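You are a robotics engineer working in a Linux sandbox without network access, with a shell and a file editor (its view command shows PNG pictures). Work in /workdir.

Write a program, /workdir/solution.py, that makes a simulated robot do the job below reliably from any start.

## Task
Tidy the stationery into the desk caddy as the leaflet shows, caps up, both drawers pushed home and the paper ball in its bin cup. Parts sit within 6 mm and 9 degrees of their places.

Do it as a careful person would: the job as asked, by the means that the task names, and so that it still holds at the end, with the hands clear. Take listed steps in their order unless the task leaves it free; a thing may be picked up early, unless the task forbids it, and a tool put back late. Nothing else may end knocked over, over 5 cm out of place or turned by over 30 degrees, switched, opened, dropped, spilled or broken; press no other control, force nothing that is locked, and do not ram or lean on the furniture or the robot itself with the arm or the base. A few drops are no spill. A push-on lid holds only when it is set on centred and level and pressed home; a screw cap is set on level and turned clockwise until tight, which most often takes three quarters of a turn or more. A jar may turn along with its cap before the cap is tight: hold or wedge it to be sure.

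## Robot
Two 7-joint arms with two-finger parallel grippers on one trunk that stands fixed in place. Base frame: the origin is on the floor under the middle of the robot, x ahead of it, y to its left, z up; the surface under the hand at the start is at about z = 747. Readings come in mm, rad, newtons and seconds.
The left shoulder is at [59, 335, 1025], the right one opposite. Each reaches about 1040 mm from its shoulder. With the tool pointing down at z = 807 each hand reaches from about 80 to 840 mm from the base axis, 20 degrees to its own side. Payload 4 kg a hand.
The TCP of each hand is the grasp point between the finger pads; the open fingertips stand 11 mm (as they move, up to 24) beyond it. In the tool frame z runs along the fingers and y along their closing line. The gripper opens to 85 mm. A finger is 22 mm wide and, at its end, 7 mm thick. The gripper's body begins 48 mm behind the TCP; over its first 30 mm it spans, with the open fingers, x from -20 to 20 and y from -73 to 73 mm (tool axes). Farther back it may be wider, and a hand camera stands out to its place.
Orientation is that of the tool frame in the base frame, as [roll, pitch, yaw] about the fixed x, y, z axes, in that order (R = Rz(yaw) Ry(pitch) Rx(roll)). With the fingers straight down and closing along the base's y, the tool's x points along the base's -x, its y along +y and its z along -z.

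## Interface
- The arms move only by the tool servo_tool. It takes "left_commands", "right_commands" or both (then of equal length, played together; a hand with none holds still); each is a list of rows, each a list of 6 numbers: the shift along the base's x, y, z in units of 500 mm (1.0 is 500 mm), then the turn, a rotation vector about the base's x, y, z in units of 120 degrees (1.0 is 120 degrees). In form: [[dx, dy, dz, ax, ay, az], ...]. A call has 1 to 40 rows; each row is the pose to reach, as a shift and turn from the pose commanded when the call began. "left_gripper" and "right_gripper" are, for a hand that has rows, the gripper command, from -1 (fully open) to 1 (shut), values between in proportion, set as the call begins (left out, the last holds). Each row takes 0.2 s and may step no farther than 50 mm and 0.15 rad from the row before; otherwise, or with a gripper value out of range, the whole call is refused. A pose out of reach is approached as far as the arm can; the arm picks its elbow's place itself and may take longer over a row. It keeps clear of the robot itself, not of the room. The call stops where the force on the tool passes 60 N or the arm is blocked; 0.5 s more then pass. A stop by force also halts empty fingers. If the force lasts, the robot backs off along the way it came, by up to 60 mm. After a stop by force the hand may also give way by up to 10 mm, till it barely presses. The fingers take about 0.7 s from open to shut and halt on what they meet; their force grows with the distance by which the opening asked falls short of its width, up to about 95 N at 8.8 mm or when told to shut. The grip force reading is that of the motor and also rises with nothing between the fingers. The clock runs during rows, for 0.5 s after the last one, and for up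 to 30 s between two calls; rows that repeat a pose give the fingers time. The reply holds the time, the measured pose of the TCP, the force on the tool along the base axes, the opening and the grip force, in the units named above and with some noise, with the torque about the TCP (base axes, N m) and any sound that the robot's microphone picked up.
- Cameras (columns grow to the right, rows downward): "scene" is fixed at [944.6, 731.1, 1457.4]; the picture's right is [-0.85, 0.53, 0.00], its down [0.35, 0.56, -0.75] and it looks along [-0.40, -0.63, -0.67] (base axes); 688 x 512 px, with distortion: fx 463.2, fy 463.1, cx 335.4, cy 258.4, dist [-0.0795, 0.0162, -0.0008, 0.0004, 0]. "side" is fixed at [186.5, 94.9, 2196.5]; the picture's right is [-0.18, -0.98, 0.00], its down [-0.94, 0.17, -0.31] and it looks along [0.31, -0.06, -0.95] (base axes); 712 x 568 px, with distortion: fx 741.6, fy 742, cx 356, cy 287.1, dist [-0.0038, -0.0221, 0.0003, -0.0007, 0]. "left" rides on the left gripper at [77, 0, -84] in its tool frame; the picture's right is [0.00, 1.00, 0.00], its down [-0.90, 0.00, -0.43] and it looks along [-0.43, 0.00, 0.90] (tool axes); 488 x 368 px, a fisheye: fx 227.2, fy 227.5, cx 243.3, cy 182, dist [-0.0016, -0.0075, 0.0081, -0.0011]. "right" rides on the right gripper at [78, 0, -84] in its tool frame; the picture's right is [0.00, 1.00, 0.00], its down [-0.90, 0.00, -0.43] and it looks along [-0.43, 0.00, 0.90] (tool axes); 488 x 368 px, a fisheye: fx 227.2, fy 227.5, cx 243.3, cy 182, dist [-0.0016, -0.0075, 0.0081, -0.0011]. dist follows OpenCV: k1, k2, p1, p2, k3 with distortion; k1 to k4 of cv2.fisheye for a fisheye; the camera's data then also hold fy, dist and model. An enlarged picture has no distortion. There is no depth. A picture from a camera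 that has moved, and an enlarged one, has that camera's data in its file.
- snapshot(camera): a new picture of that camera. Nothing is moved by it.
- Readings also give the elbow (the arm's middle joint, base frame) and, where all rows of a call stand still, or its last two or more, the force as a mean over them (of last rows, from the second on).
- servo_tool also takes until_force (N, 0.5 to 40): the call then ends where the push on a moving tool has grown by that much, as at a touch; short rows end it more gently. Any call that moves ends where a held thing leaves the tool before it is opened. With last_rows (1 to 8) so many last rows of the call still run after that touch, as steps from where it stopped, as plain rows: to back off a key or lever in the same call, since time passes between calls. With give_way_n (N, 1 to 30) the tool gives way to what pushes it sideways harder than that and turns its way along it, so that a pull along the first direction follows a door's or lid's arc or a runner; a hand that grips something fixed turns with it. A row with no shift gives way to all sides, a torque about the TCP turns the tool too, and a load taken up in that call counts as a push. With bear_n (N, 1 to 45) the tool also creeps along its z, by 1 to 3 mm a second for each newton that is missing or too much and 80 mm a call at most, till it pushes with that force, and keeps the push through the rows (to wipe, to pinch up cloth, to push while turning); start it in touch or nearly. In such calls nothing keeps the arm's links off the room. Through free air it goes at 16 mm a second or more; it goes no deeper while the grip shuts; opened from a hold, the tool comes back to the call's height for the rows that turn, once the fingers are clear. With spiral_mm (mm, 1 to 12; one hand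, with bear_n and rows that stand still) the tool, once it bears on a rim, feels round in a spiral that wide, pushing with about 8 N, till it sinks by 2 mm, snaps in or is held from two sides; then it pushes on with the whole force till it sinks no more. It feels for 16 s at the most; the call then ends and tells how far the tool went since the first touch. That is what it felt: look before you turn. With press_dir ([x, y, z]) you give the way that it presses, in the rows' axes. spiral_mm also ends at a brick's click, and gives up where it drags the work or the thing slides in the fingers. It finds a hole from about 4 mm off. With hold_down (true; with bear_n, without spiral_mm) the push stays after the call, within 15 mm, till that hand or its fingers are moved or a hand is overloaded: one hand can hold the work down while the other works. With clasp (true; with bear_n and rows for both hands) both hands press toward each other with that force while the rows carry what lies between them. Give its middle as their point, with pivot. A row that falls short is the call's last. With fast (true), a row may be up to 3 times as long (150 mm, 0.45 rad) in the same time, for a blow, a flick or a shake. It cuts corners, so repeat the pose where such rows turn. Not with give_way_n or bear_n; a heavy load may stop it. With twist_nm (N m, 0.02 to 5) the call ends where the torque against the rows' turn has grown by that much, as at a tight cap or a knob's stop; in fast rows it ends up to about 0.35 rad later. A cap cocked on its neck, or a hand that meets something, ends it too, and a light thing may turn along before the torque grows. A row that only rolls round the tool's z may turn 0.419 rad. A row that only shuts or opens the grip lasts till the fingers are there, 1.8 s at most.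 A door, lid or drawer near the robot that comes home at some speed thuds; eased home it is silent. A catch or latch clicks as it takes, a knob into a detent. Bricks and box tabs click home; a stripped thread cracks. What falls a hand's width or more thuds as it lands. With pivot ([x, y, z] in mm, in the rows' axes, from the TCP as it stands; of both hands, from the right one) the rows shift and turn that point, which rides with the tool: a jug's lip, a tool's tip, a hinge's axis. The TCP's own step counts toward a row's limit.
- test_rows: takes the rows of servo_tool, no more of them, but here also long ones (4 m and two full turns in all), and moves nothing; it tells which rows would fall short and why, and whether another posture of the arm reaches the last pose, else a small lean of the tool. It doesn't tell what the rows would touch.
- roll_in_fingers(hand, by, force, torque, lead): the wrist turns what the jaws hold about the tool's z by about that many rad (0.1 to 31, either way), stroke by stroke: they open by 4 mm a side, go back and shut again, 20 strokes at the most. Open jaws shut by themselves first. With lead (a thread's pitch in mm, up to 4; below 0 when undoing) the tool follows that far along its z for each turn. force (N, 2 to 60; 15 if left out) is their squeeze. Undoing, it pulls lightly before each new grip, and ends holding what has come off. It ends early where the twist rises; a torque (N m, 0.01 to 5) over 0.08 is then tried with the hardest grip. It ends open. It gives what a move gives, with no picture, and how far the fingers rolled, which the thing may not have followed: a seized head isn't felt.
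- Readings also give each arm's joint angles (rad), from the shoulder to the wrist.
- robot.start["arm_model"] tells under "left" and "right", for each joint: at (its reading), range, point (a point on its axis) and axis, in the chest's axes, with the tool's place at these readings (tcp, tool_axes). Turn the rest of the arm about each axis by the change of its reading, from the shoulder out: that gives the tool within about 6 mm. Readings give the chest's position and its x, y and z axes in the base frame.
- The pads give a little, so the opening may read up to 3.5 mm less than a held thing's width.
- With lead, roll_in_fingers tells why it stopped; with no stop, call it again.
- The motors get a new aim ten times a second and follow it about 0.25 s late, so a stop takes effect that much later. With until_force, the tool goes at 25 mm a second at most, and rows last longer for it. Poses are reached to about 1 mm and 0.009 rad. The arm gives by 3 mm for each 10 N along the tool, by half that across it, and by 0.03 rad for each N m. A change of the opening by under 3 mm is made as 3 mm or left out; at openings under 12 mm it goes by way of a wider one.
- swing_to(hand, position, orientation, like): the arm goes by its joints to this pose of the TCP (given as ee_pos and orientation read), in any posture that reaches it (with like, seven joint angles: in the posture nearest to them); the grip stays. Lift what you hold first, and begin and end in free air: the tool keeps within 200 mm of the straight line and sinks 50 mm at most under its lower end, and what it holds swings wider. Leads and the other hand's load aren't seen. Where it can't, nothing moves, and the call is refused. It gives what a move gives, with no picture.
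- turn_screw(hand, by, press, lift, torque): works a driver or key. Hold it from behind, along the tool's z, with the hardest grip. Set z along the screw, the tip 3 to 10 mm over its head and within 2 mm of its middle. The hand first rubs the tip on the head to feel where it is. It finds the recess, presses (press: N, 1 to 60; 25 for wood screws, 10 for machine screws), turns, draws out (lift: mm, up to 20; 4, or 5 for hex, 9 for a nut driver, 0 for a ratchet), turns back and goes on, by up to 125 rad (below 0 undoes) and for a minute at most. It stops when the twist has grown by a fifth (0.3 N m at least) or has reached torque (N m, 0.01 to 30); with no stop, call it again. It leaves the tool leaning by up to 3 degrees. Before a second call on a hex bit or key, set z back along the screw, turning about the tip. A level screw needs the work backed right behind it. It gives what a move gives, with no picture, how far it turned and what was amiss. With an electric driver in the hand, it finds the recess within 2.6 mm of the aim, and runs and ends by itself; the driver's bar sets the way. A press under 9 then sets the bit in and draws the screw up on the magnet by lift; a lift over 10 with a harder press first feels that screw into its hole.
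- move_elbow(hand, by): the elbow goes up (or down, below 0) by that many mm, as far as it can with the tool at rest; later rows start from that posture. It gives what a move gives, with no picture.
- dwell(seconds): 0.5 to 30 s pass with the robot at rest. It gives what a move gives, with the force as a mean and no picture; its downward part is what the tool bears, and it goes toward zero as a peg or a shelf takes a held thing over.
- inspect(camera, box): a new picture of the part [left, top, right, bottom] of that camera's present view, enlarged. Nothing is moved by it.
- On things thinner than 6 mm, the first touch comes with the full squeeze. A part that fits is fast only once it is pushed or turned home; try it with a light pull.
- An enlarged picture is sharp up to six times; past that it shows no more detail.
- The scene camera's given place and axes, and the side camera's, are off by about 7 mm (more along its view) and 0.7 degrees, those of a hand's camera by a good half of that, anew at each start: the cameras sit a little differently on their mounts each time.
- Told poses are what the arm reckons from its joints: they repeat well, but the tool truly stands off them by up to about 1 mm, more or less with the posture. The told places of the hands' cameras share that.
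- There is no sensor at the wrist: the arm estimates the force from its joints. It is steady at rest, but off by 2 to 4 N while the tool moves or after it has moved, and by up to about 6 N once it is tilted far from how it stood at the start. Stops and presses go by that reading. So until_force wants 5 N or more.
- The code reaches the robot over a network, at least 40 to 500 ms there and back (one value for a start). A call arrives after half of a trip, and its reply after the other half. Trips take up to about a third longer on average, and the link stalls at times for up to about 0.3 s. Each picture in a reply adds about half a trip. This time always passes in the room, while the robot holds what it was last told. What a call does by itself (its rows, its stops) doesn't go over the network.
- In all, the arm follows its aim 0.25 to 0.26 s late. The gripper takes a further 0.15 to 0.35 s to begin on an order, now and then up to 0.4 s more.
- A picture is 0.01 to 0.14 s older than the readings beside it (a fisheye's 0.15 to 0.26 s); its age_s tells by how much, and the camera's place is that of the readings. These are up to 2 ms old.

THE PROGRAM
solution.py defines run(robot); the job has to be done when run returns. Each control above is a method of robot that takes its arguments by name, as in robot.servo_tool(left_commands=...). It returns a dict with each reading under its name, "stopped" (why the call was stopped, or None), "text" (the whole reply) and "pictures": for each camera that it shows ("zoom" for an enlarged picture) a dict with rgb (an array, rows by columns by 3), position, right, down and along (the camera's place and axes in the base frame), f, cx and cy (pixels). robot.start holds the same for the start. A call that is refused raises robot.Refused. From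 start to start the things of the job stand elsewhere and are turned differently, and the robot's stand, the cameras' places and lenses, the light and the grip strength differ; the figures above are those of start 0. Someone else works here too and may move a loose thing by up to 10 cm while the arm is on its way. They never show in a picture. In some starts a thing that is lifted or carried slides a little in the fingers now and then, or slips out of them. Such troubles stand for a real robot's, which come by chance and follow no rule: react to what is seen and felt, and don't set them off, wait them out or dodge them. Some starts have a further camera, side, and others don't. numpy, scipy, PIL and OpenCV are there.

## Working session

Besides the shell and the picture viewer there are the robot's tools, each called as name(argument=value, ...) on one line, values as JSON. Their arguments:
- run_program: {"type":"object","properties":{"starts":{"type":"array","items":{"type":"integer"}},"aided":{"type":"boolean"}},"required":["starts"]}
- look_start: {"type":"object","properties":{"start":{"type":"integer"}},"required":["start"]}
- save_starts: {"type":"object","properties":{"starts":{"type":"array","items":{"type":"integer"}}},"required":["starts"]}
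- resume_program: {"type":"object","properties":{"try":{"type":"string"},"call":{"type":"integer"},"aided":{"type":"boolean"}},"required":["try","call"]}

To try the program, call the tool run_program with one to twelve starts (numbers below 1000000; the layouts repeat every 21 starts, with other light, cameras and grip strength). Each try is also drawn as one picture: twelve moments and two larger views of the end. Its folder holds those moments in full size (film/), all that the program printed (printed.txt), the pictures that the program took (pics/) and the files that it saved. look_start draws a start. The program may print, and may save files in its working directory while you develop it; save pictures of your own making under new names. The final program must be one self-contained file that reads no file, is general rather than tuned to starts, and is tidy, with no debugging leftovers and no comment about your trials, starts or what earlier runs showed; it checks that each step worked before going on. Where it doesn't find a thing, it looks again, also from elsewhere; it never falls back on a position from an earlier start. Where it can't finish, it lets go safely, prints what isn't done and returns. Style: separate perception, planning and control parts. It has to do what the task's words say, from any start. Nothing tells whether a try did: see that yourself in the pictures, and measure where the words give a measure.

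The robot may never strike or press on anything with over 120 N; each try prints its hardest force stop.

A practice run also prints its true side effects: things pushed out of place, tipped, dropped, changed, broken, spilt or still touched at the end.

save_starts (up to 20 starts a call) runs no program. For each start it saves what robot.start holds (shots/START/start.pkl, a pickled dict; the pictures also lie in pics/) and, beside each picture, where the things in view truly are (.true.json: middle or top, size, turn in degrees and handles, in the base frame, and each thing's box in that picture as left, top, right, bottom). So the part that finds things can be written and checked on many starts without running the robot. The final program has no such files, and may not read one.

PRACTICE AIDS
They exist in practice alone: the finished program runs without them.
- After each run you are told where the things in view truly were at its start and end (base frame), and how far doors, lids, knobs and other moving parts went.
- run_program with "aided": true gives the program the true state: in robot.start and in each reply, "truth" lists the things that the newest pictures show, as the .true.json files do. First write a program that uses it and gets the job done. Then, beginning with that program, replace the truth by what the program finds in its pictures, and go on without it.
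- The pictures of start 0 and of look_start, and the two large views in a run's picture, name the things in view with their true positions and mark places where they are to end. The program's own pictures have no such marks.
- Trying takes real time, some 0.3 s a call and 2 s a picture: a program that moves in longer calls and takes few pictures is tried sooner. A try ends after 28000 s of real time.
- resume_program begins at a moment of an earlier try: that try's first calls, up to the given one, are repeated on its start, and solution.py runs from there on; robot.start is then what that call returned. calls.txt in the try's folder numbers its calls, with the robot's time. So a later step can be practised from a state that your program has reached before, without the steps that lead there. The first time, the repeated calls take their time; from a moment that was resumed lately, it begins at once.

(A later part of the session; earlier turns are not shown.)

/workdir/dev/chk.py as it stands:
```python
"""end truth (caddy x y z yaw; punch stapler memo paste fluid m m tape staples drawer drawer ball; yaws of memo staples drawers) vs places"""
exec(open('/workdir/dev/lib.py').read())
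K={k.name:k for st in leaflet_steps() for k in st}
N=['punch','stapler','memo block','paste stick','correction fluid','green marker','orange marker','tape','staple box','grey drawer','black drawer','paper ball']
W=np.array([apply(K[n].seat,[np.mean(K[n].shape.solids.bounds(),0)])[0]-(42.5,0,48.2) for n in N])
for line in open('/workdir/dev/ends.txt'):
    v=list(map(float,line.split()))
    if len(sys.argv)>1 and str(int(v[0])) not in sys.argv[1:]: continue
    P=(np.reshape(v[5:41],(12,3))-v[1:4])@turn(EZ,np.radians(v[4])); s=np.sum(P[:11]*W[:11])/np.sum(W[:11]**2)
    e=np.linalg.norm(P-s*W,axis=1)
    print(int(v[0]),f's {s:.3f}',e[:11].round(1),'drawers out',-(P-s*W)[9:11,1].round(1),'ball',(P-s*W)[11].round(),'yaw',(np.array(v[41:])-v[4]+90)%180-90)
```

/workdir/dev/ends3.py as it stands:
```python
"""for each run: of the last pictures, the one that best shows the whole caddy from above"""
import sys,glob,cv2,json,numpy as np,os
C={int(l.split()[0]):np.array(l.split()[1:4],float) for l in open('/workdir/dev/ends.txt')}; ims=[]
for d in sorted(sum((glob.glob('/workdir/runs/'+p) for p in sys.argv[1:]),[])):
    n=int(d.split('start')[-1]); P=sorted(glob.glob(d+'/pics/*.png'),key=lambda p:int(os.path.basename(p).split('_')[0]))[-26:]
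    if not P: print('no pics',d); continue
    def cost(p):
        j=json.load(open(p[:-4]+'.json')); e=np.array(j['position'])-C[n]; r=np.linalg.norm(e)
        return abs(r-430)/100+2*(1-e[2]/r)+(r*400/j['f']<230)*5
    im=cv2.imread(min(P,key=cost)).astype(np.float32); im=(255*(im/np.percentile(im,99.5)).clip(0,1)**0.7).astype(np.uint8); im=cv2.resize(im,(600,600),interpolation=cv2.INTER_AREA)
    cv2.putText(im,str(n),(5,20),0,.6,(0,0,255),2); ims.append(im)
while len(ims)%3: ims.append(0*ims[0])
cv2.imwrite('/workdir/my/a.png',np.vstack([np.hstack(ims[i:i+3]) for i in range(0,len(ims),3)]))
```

View /workdir/runs/052_start209/film.png

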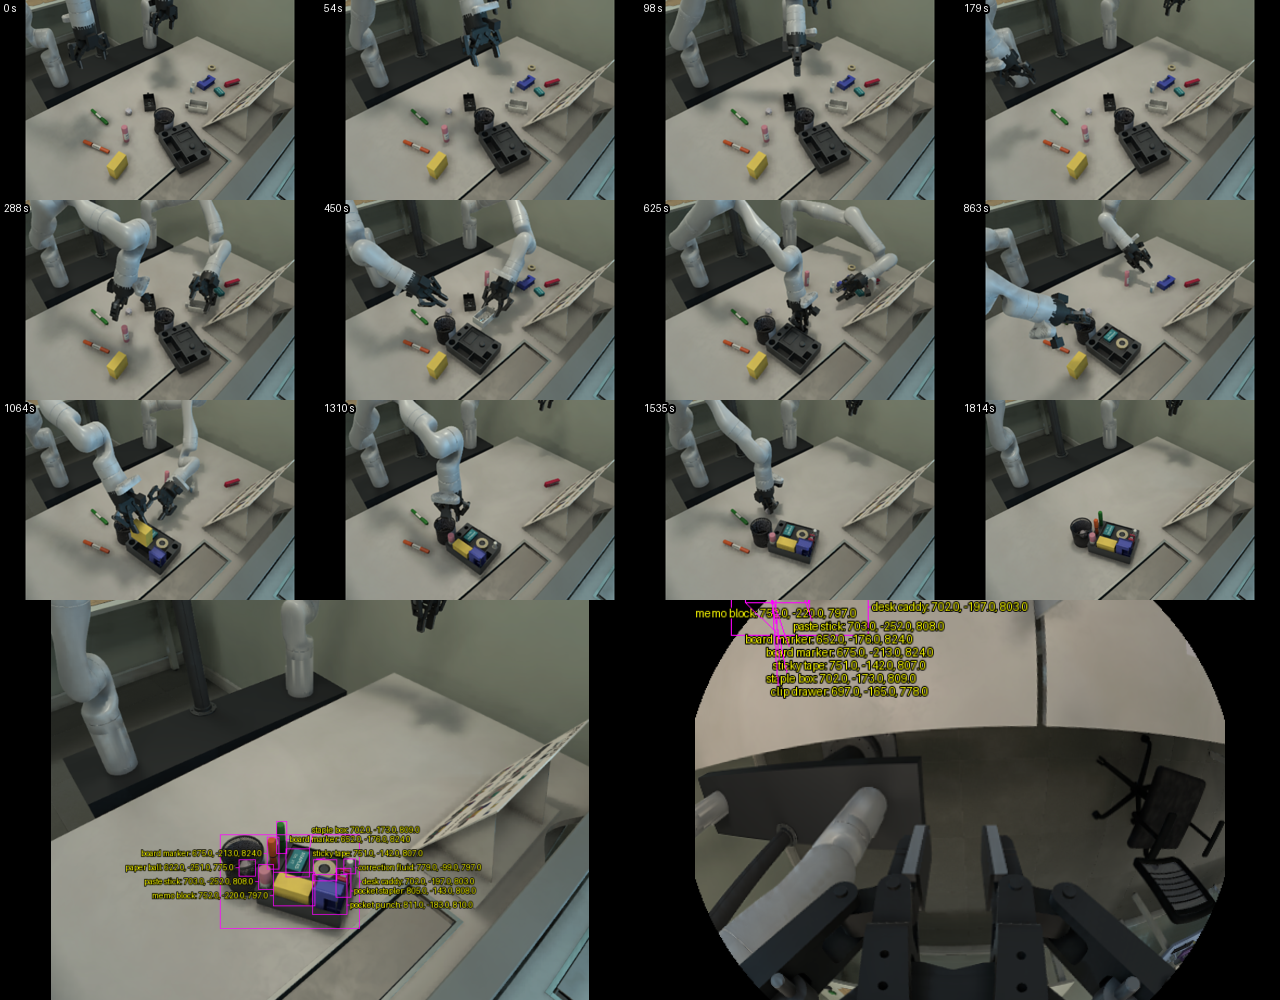

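run_program(starts=[210,211,212,213,214,215])

```text
start 210: the program ran to its end; ended at 1826 s after 1127 calls; force stops 0; side effects: none; picture: runs/053_start210/film.png
truly, at the start (base frame, mm): desk caddy middle [715.0, -39.0, 794.0], turned -82.0 degrees; pocket punch middle [471.0, 182.0, 764.0], turned -16.0 degrees; pocket stapler middle [440.0, 316.0, 761.0], turned 23.0 degrees; memo block middle [831.0, 6.0, 782.0], turned -30.0 degrees; paste stick middle [737.0, -209.0, 793.0], turned -130.0 degrees; correction fluid middle [587.0, 103.0, 782.0], turned -170.0 degrees; board marker middle [554.0, -330.0, 756.0], turned -68.0 degrees; board marker middle [591.0, -395.0, 756.0], turned 109.0 degrees; sticky tape middle [514.0, 67.0, 755.0], turned 173.0 degrees; staple box middle [640.0, 423.0, 757.0], turned -152.0 degrees; clip drawer middle [684.0, 238.0, 764.0], turned 42.0 degrees; clip drawer middle [519.0, -55.0, 764.0], turned -141.0 degrees; paper ball middle [671.0, -244.0, 763.0], turned -83.0 degrees; desk caddy leaflet middle [850.0, 360.0, 884.0], turned -79.0 degrees
truly, at the end (base frame, mm): desk caddy middle [720.0, -38.0, 794.0], turned -84.0 degrees; pocket punch middle [756.0, 61.0, 801.0], turned 150.0 degrees; pocket stapler middle [717.0, 75.0, 798.0], turned 150.0 degrees; memo block middle [763.0, -7.0, 788.0], turned -84.0 degrees; paste stick middle [768.0, -61.0, 798.0], turned -78.0 degrees; correction fluid middle [668.0, 69.0, 788.0], turned -3.0 degrees; board marker middle [680.0, -72.0, 814.0], turned -73.0 degrees; board marker middle [722.0, -68.0, 814.0], turned -133.0 degrees; sticky tape middle [693.0, 26.0, 797.0], turned 82.0 degrees; staple box middle [699.0, -29.0, 799.0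], turned 96.0 degrees; clip drawer middle [685.0, 28.0, 769.0], turned -83.0 degrees; clip drawer middle [692.0, -30.0, 769.0], turned -84.0 degrees; paper ball middle [731.0, -126.0, 767.0], turned -88.0 degrees
truly, parts that move: end desk cable flap turns from 0 (shut) to 95 (open) degrees: 9.4 at the start, 9.4 to 9.4 on the way, 9.4 at the end
All parts are in the caddy.

start 211: the program ran to its end; ended at 1630 s after 1058 calls; force stops 0; side effects: none; picture: runs/053_start211/film.png
truly, at the start (base frame, mm): desk caddy middle [663.0, -70.0, 806.0], turned -89.0 degrees; pocket punch middle [674.0, 168.0, 774.0], turned 106.0 degrees; pocket stapler middle [562.0, 412.0, 771.0], turned -72.0 degrees; memo block middle [726.0, -388.0, 794.0], turned -2.0 degrees; paste stick middle [470.0, -203.0, 805.0], turned -156.0 degrees; correction fluid middle [577.0, 238.0, 793.0], turned 6.0 degrees; board marker middle [626.0, -331.0, 766.0], turned -93.0 degrees; board marker middle [607.0, -429.0, 766.0], turned 90.0 degrees; sticky tape middle [547.0, 122.0, 764.0], turned 3.0 degrees; staple box middle [751.0, 308.0, 766.0], turned 38.0 degrees; clip drawer middle [400.0, 43.0, 774.0], turned -179.0 degrees; clip drawer middle [793.0, -85.0, 774.0], turned 1.0 degrees; paper ball middle [559.0, -262.0, 773.0], turned -76.0 degrees; desk caddy leaflet middle [914.0, 255.0, 890.0], turned -92.0 degrees
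truly, at the end (base frame, mm): desk caddy middle [663.0, -70.0, 806.0], turned -89.0 degrees; pocket punch middle [708.0, 32.0, 814.0], turned 159.0 degrees; pocket stapler middle [669.0, 48.0, 811.0], turned 159.0 degrees; memo block middle [710.0, -40.0, 800.0], turned 92.0 degrees; paste stick middle [711.0, -99.0, 811.0], turned -49.0 degrees; correction fluid middle [616.0, 48.0, 799.0], turned -79.0 degrees; board marker middle [617.0, -105.0, 827.0], turned -78.0 degrees; board marker middle [663.0, -102.0, 827.0], turned -153.0 degrees; sticky tape middle [639.0, 1.0, 810.0], turned -12.0 degrees; staple box middle [641.0, -58.0, 812.0], turned -89.0 degrees; clip drawer middle [631.0, 3.0, 780.0], turned -88.0 degrees; clip drawer middle [633.0, -59.0, 780.0], turned -89.0 degrees; paper ball middle [666.0, -176.0, 779.0], turned -83.0 degrees
truly, parts that move: end desk cable flap turns from 0 (shut) to 95 (open) degrees: -0 at the start, -0 to -0 on the way, -0 at the end
Setback: the punch slipped out of the fingers
All parts are in the caddy.

start 212: the program ran to its end; ended at 1533 s after 1093 calls; force stops 0; side effects: none; picture: runs/053_start212/film.png
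truly, at the start (base frame, mm): desk caddy middle [753.0, -181.0, 795.0], turned -103.0 degrees; pocket punch middle [628.0, 209.0, 764.0], turned -156.0 degrees; pocket stapler middle [584.0, 365.0, 761.0], turned 3.0 degrees; memo block middle [716.0, -446.0, 783.0], turned 165.0 degrees; paste stick middle [672.0, -510.0, 794.0], turned 72.0 degrees; correction fluid middle [643.0, -81.0, 783.0], turned 139.0 degrees; board marker middle [480.0, -284.0, 756.0], turned -121.0 degrees; board marker middle [458.0, -448.0, 756.0], turned 67.0 degrees; sticky tape middle [821.0, 99.0, 754.0], turned 161.0 degrees; staple box middle [778.0, 325.0, 756.0], turned 155.0 degrees; clip drawer middle [513.0, 71.0, 764.0], turned -11.0 degrees; clip drawer middle [478.0, -146.0, 764.0], turned -89.0 degrees; paper ball middle [653.0, -360.0, 763.0], turned -135.0 degrees
truly, at the end (base frame, mm): desk caddy middle [761.0, -185.0, 795.0], turned -102.0 degrees; pocket punch middle [828.0, -96.0, 803.0], turned 107.0 degrees; pocket stapler middle [794.0, -71.0, 800.0], turned 107.0 degrees; memo block middle [814.0, -167.0, 789.0], turned -101.0 degrees; paste stick middle [800.0, -223.0, 800.0], turned 150.0 degrees; correction fluid middle [743.0, -61.0, 789.0], turned 166.0 degrees; board marker middle [709.0, -208.0, 817.0], turned -91.0 degrees; board marker middle [752.0, -215.0, 817.0], turned -136.0 degrees; sticky tape middle [755.0, -111.0, 799.0], turned 175.0 degrees; staple box middle [743.0, -168.0, 801.0], turned 78.0 degrees; clip drawer middle [747.0, -107.0, 770.0], turned -102.0 degrees; clip drawer middle [734.0, -166.0, 770.0], turned -103.0 degrees; paper ball middle [764.0, -263.0, 767.0], turned -144.0 degrees
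truly, parts that move: end desk cable flap turns from 0 (shut) to 95 (open) degrees: 11.8 at the start, 11.8 to 11.8 on the way, 11.8 at the end
Setback: the memo block slipped out of the fingers
All parts are in the caddy.

start 213: the program ran to its end; ended at 1726 s after 1149 calls; force stops 0; side effects: none; picture: runs/053_start213/film.png
truly, at the start (base frame, mm): desk caddy middle [705.0, -52.0, 791.0], turned -98.0 degrees; pocket punch middle [717.0, 239.0, 759.0], turned 12.0 degrees; pocket stapler middle [646.0, 425.0, 756.0], turned 158.0 degrees; memo block middle [717.0, -343.0, 779.0], turned -114.0 degrees; paste stick middle [762.0, -264.0, 790.0], turned 64.0 degrees; correction fluid middle [872.0, -24.0, 778.0], turned -55.0 degrees; board marker middle [560.0, -331.0, 751.0], turned -95.0 degrees; board marker middle [621.0, -423.0, 751.0], turned 68.0 degrees; sticky tape middle [598.0, 153.0, 749.0], turned 65.0 degrees; staple box middle [526.0, 417.0, 751.0], turned 10.0 degrees; clip drawer middle [517.0, 17.0, 759.0], turned -19.0 degrees; clip drawer middle [530.0, -143.0, 759.0], turned -106.0 degrees; paper ball middle [521.0, -237.0, 758.0], turned -131.0 degrees
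truly, at the end (base frame, mm): desk caddy middle [705.0, -52.0, 791.0], turned -98.0 degrees; pocket punch middle [768.0, 41.0, 798.0], turned 121.0 degrees; pocket stapler middle [731.0, 64.0, 795.0], turned 121.0 degrees; memo block middle [756.0, -31.0, 785.0], turned -98.0 degrees; paste stick middle [749.0, -89.0, 795.0], turned 109.0 degrees; correction fluid middle [678.0, 72.0, 784.0], turned -40.0 degrees; board marker middle [654.0, -78.0, 812.0], turned -87.0 degrees; board marker middle [699.0, -84.0, 812.0], turned -132.0 degrees; sticky tape middle [694.0, 22.0, 794.0], turned -57.0 degrees; staple box middle [685.0, -37.0, 796.0], turned -98.0 degrees; clip drawer middle [686.0, 26.0, 765.0], turned -98.0 degrees; clip drawer middle [677.0, -35.0, 765.0], turned -98.0 degrees; paper ball middle [733.0, -143.0, 764.0], turned -173.0 degrees
truly, parts that move: end desk cable flap turns from 0 (shut) to 95 (open) degrees: 9.5 at the start, 9.5 to 9.5 on the way, 9.5 at the end
Setback: the tape slipped out of the fingers
Setback: the punch slipped out of the fingers
All parts are in the caddy.

start 214: the program ran to its end; ended at 2020 s after 1095 calls; force stops 0; side effects: none; picture: runs/053_start214/film.png
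truly, at the start (base frame, mm): desk caddy middle [705.0, -232.0, 798.0], turned -105.0 degrees; pocket punch middle [513.0, -242.0, 767.0], turned 30.0 degrees; pocket stapler middle [663.0, 41.0, 764.0], turned -154.0 degrees; memo block middle [662.0, -542.0, 786.0], turned 80.0 degrees; paste stick middle [549.0, -406.0, 796.0], turned -88.0 degrees; correction fluid middle [751.0, -418.0, 785.0], turned -14.0 degrees; board marker middle [467.0, -485.0, 759.0], turned -104.0 degrees; board marker middle [581.0, -606.0, 759.0], turned 72.0 degrees; sticky tape middle [837.0, 145.0, 757.0], turned -1.0 degrees; staple box middle [768.0, 59.0, 759.0], turned 111.0 degrees; clip drawer middle [569.0, -136.0, 767.0], turned 87.0 degrees; clip drawer middle [488.0, -377.0, 767.0], turned 172.0 degrees; paper ball middle [637.0, -416.0, 766.0], turned -78.0 degrees
truly, at the end (base frame, mm): desk caddy middle [706.0, -232.0, 798.0], turned -105.0 degrees; pocket punch middle [776.0, -150.0, 805.0], turned 151.0 degrees; pocket stapler middle [744.0, -124.0, 802.0], turned 151.0 degrees; memo block middle [757.0, -217.0, 792.0], turned -105.0 degrees; paste stick middle [743.0, -272.0, 802.0], turned -127.0 degrees; correction fluid middle [695.0, -110.0, 791.0], turned 7.0 degrees; board marker middle [655.0, -251.0, 818.0], turned -48.0 degrees; board marker middle [697.0, -262.0, 818.0], turned 176.0 degrees; sticky tape middle [704.0, -160.0, 801.0], turned -64.0 degrees; staple box middle [689.0, -214.0, 803.0], turned 75.0 degrees; clip drawer middle [697.0, -156.0, 772.0], turned -106.0 degrees; clip drawer middle [681.0, -212.0, 772.0], turned -106.0 degrees; paper ball middle [710.0, -320.0, 770.0], turned -80.0 degrees
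truly, parts that move: end desk cable flap turns from 0 (shut) to 95 (open) degrees: -0 at the start, -0 to -0 on the way, -0 at the end
Setback: the green marker isn't where it was
All parts are in the caddy.

start 215: the program ran to its end; ended at 3312 s after 1994 calls; force stops 0; side effects: none; picture: runs/053_start215/film.png
truly, at the start (base frame, mm): desk caddy middle [717.0, -253.0, 803.0], turned 7.0 degrees; pocket punch middle [532.0, 215.0, 771.0], turned 115.0 degrees; pocket stapler middle [768.0, 295.0, 768.0], turned -160.0 degrees; memo block middle [776.0, -593.0, 791.0], turned -44.0 degrees; paste stick middle [707.0, -399.0, 801.0], turned -91.0 degrees; correction fluid middle [798.0, -40.0, 790.0], turned 67.0 degrees; board marker middle [454.0, -406.0, 763.0], turned -121.0 degrees; board marker middle [527.0, -570.0, 763.0], turned 79.0 degrees; sticky tape middle [621.0, 82.0, 761.0], turned 14.0 degrees; staple box middle [667.0, 159.0, 763.0], turned -158.0 degrees; clip drawer middle [678.0, -59.0, 771.0], turned 48.0 degrees; clip drawer middle [522.0, -57.0, 771.0], turned -11.0 degrees; paper ball middle [655.0, -394.0, 770.0], turned -103.0 degrees
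truly, at the end (base frame, mm): desk caddy middle [717.0, -254.0, 803.0], turned 7.0 degrees; pocket punch middle [612.0, -218.0, 810.0], turned -140.0 degrees; pocket stapler middle [776.0, 80.0, 768.0], turned -156.0 degrees; memo block middle [684.0, -210.0, 796.0], turned 7.0 degrees; paste stick middle [740.0, -203.0, 807.0], turned -50.0 degrees; correction fluid middle [605.0, -310.0, 796.0], turned 92.0 degrees; board marker middle [753.0, -295.0, 824.0], turned -87.0 degrees; board marker middle [748.0, -250.0, 824.0], turned -72.0 degrees; sticky tape middle [649.0, -283.0, 806.0], turned -17.0 degrees; staple box middle [707.0, -276.0, 808.0], turned -173.0 degrees; clip drawer middle [648.0, -291.0, 777.0], turned 6.0 degrees; clip drawer middle [708.0, -284.0, 777.0], turned 6.0 degrees; paper ball middle [821.0, -239.0, 774.0], turned -55.0 degrees
truly, parts that move: end desk cable flap turns from 0 (shut) to 95 (open) degrees: -0 at the start, -0 to -0 on the way, -0 at the end
Setback: the stapler slipped out of the fingers
Setback: no way to move the stapler
Setback: no way to move the stapler
Setback: no way to move the stapler
Setback: no way to move the stapler
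Setback: no way to move the stapler
Setback: no way to move the stapler
Setback: no way to move the stapler
Setback: no way to move the stapler
Setback: no way to move the stapler
Setback: no way to move the stapler
Setback: no way to move the stapler
Setback: no way to move the stapler
Setback: no way to move the stapler
Setback: no way to move the stapler
Setback: no way to move the stapler
Setback: no way to move the stapler
Setback: no way to move the stapler
Setback: no way to move the stapler
Setback: no way to move the stapler
Setback: no way to move the stapler
Setback: no way to move the stapler
Setback: no way to move the stapler
Setback: no way to move the stapler
Not done: stapler
```

```bash
cd /workdir && cp -r runs/053_start215 keep/ ; cat >> dev/ends.txt <<'EOF'
210 720 -38 794 -84 756 61 801 717 75 798 763 -7 788 768 -61 798 668 69 788 680 -72 814 722 -68 814 693 26 797 699 -29 799 685 28 769 692 -30 769 731 -126 767 -84 96 -83 -84
211 663 -70 806 -89 708 32 814 669 48 811 710 -40 800 711 -99 811 616 48 799 617 -105 827 663 -102 827 639 1 810 641 -58 812 631 3 780 633 -59 780 666 -176 779 92 -89 -88 -89
212 761 -185 795 -102 828 -96 803 794 -71 800 814 -167 789 800 -223 800 743 -61 789 709 -208 817 752 -215 817 755 -111 799 743 -168 801 747 -107 770 734 -166 770 764 -263 767 -101 78 -102 -103
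213 705 -52 791 -98 768 41 798 731 64 795 756 -31 785 749 -89 795 678 72 784 654 -78 812 699 -84 812 694 22 794 685 -37 796 686 26 765 677 -35 765 733 -143 764 -98 -98 -98 -98
214 706 -232 798 -105 776 -150 805 744 -124 802 757 -217 792 743 -272 802 695 -110 791 655 -251 818 697 -262 818 704 -160 801 689 -214 803 697 -156 772 681 -212 772 710 -320 770 -105 75 -106 -106
EOF
OMP_NUM_THREADS=1 python3 dev/chk.py 210 211 212 213 214; OMP_NUM_THREADS=1 python3 dev/ends3.py '053_*'; wc -l src/*.py; ls dev; df -h . | tail -1
```

```text
210 s 0.961 [1.1 1.1 1.  0.8 0.9 1.2 1.2 1.1 1.1 0.8 1.7] drawers out [ 0.1 -0.8] ball [  2. -17.   0.] yaw [0. 0. 1. 0.]
211 s 1.021 [1.4 1.3 0.8 1.  1.1 2.8 0.8 1.5 1.  1.3 1.6] drawers out [1.2 0.3] ball [ 14. -19.   2.] yaw [1. 0. 1. 0.]
212 s 1.015 [1.  0.5 0.3 1.8 0.9 2.1 2.7 0.6 0.7 0.9 1.2] drawers out [0.6 1. ] ball [-16.  -0.   1.] yaw [ 1.  0.  0. -1.]
213 s 1.024 [1.6 1.2 1.1 1.7 0.3 2.  1.7 0.6 1.1 0.6 0.5] drawers out [0.1 0.5] ball [-6. 21.  2.] yaw [0. 0. 0. 0.]
214 s 0.985 [0.8 0.8 1.1 1.3 0.6 1.4 1.3 0.4 0.6 1.1 1.4] drawers out [-0.1  0.8] ball [-5.  8. -0.] yaw [ 0.  0. -1. -1.]
    19 src/00_head.py
   152 src/10_geometry.py
   134 src/20_shape.py
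   488 src/22_kit.py
   366 src/30_fit.py
   210 src/32_search.py
   146 src/40_arm.py
    88 src/42_grips.py
   330 src/44_plan.py
   118 src/46_route.py
   304 src/60_hands.py
   336 src/70_scout.py
   310 src/80_job.py
  3001 total
base.py
bel.sh
build.py
cat.py
chk.py
closes.py
ed.py
ends.py
ends.txt
ends2.py
ends3.py
hooks.py
keep.sh
kit.py
leaflets.py
lib.py
m_caddy.py
m_parts.py
m_rect.py
margins.py
mk_flip.py
mk_flip2.py
mk_lip.py
mk_side.py
rect.py
rf.py
rv.py
sheet.py
sv.py
t_ball.py
t_bay.py
t_belie.py
t_cal.py
t_col.py
t_dims.py
t_exam.py
t_far.py
t_flip.py
t_home.py
t_knob.py
t_label.py
t_leaf.py
t_lip.py
t_lip2.py
t_plan.py
t_search.py
t_state.py
t_trap.py
t_tumble.py
t_under.py
tidy.py
tr.py
two.py
x1.py
x_bay.py
x_crack.py
x_crack2.py
x_crush.py
x_cup.py
x_drop.py
x_flat.py
x_leaflet.py
x_light.py
x_survey.py
x_wrong.py
/dev/vda        252G   33G   49G  41% /Traceback (most recent call last):
  File "/workdir/dev/ends3.py", line 10, in <module>
    im=cv2.imread(min(P,key=cost)).astype(np.float32); im=(255*(im/np.percentile(im,99.5)).clip(0,1)**0.7).astype(np.uint8); im=cv2.resize(im,(600,600),interpolation=cv2.INTER_AREA)
                  ~~~^^^^^^^^^^^^
  File "/workdir/dev/ends3.py", line 8, in cost
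    j=json.load(open(p[:-4]+'.json')); e=np.array(j['position'])-C[n]; r=np.linalg.norm(e)
                                                                 ~^^^
KeyError: 215
```

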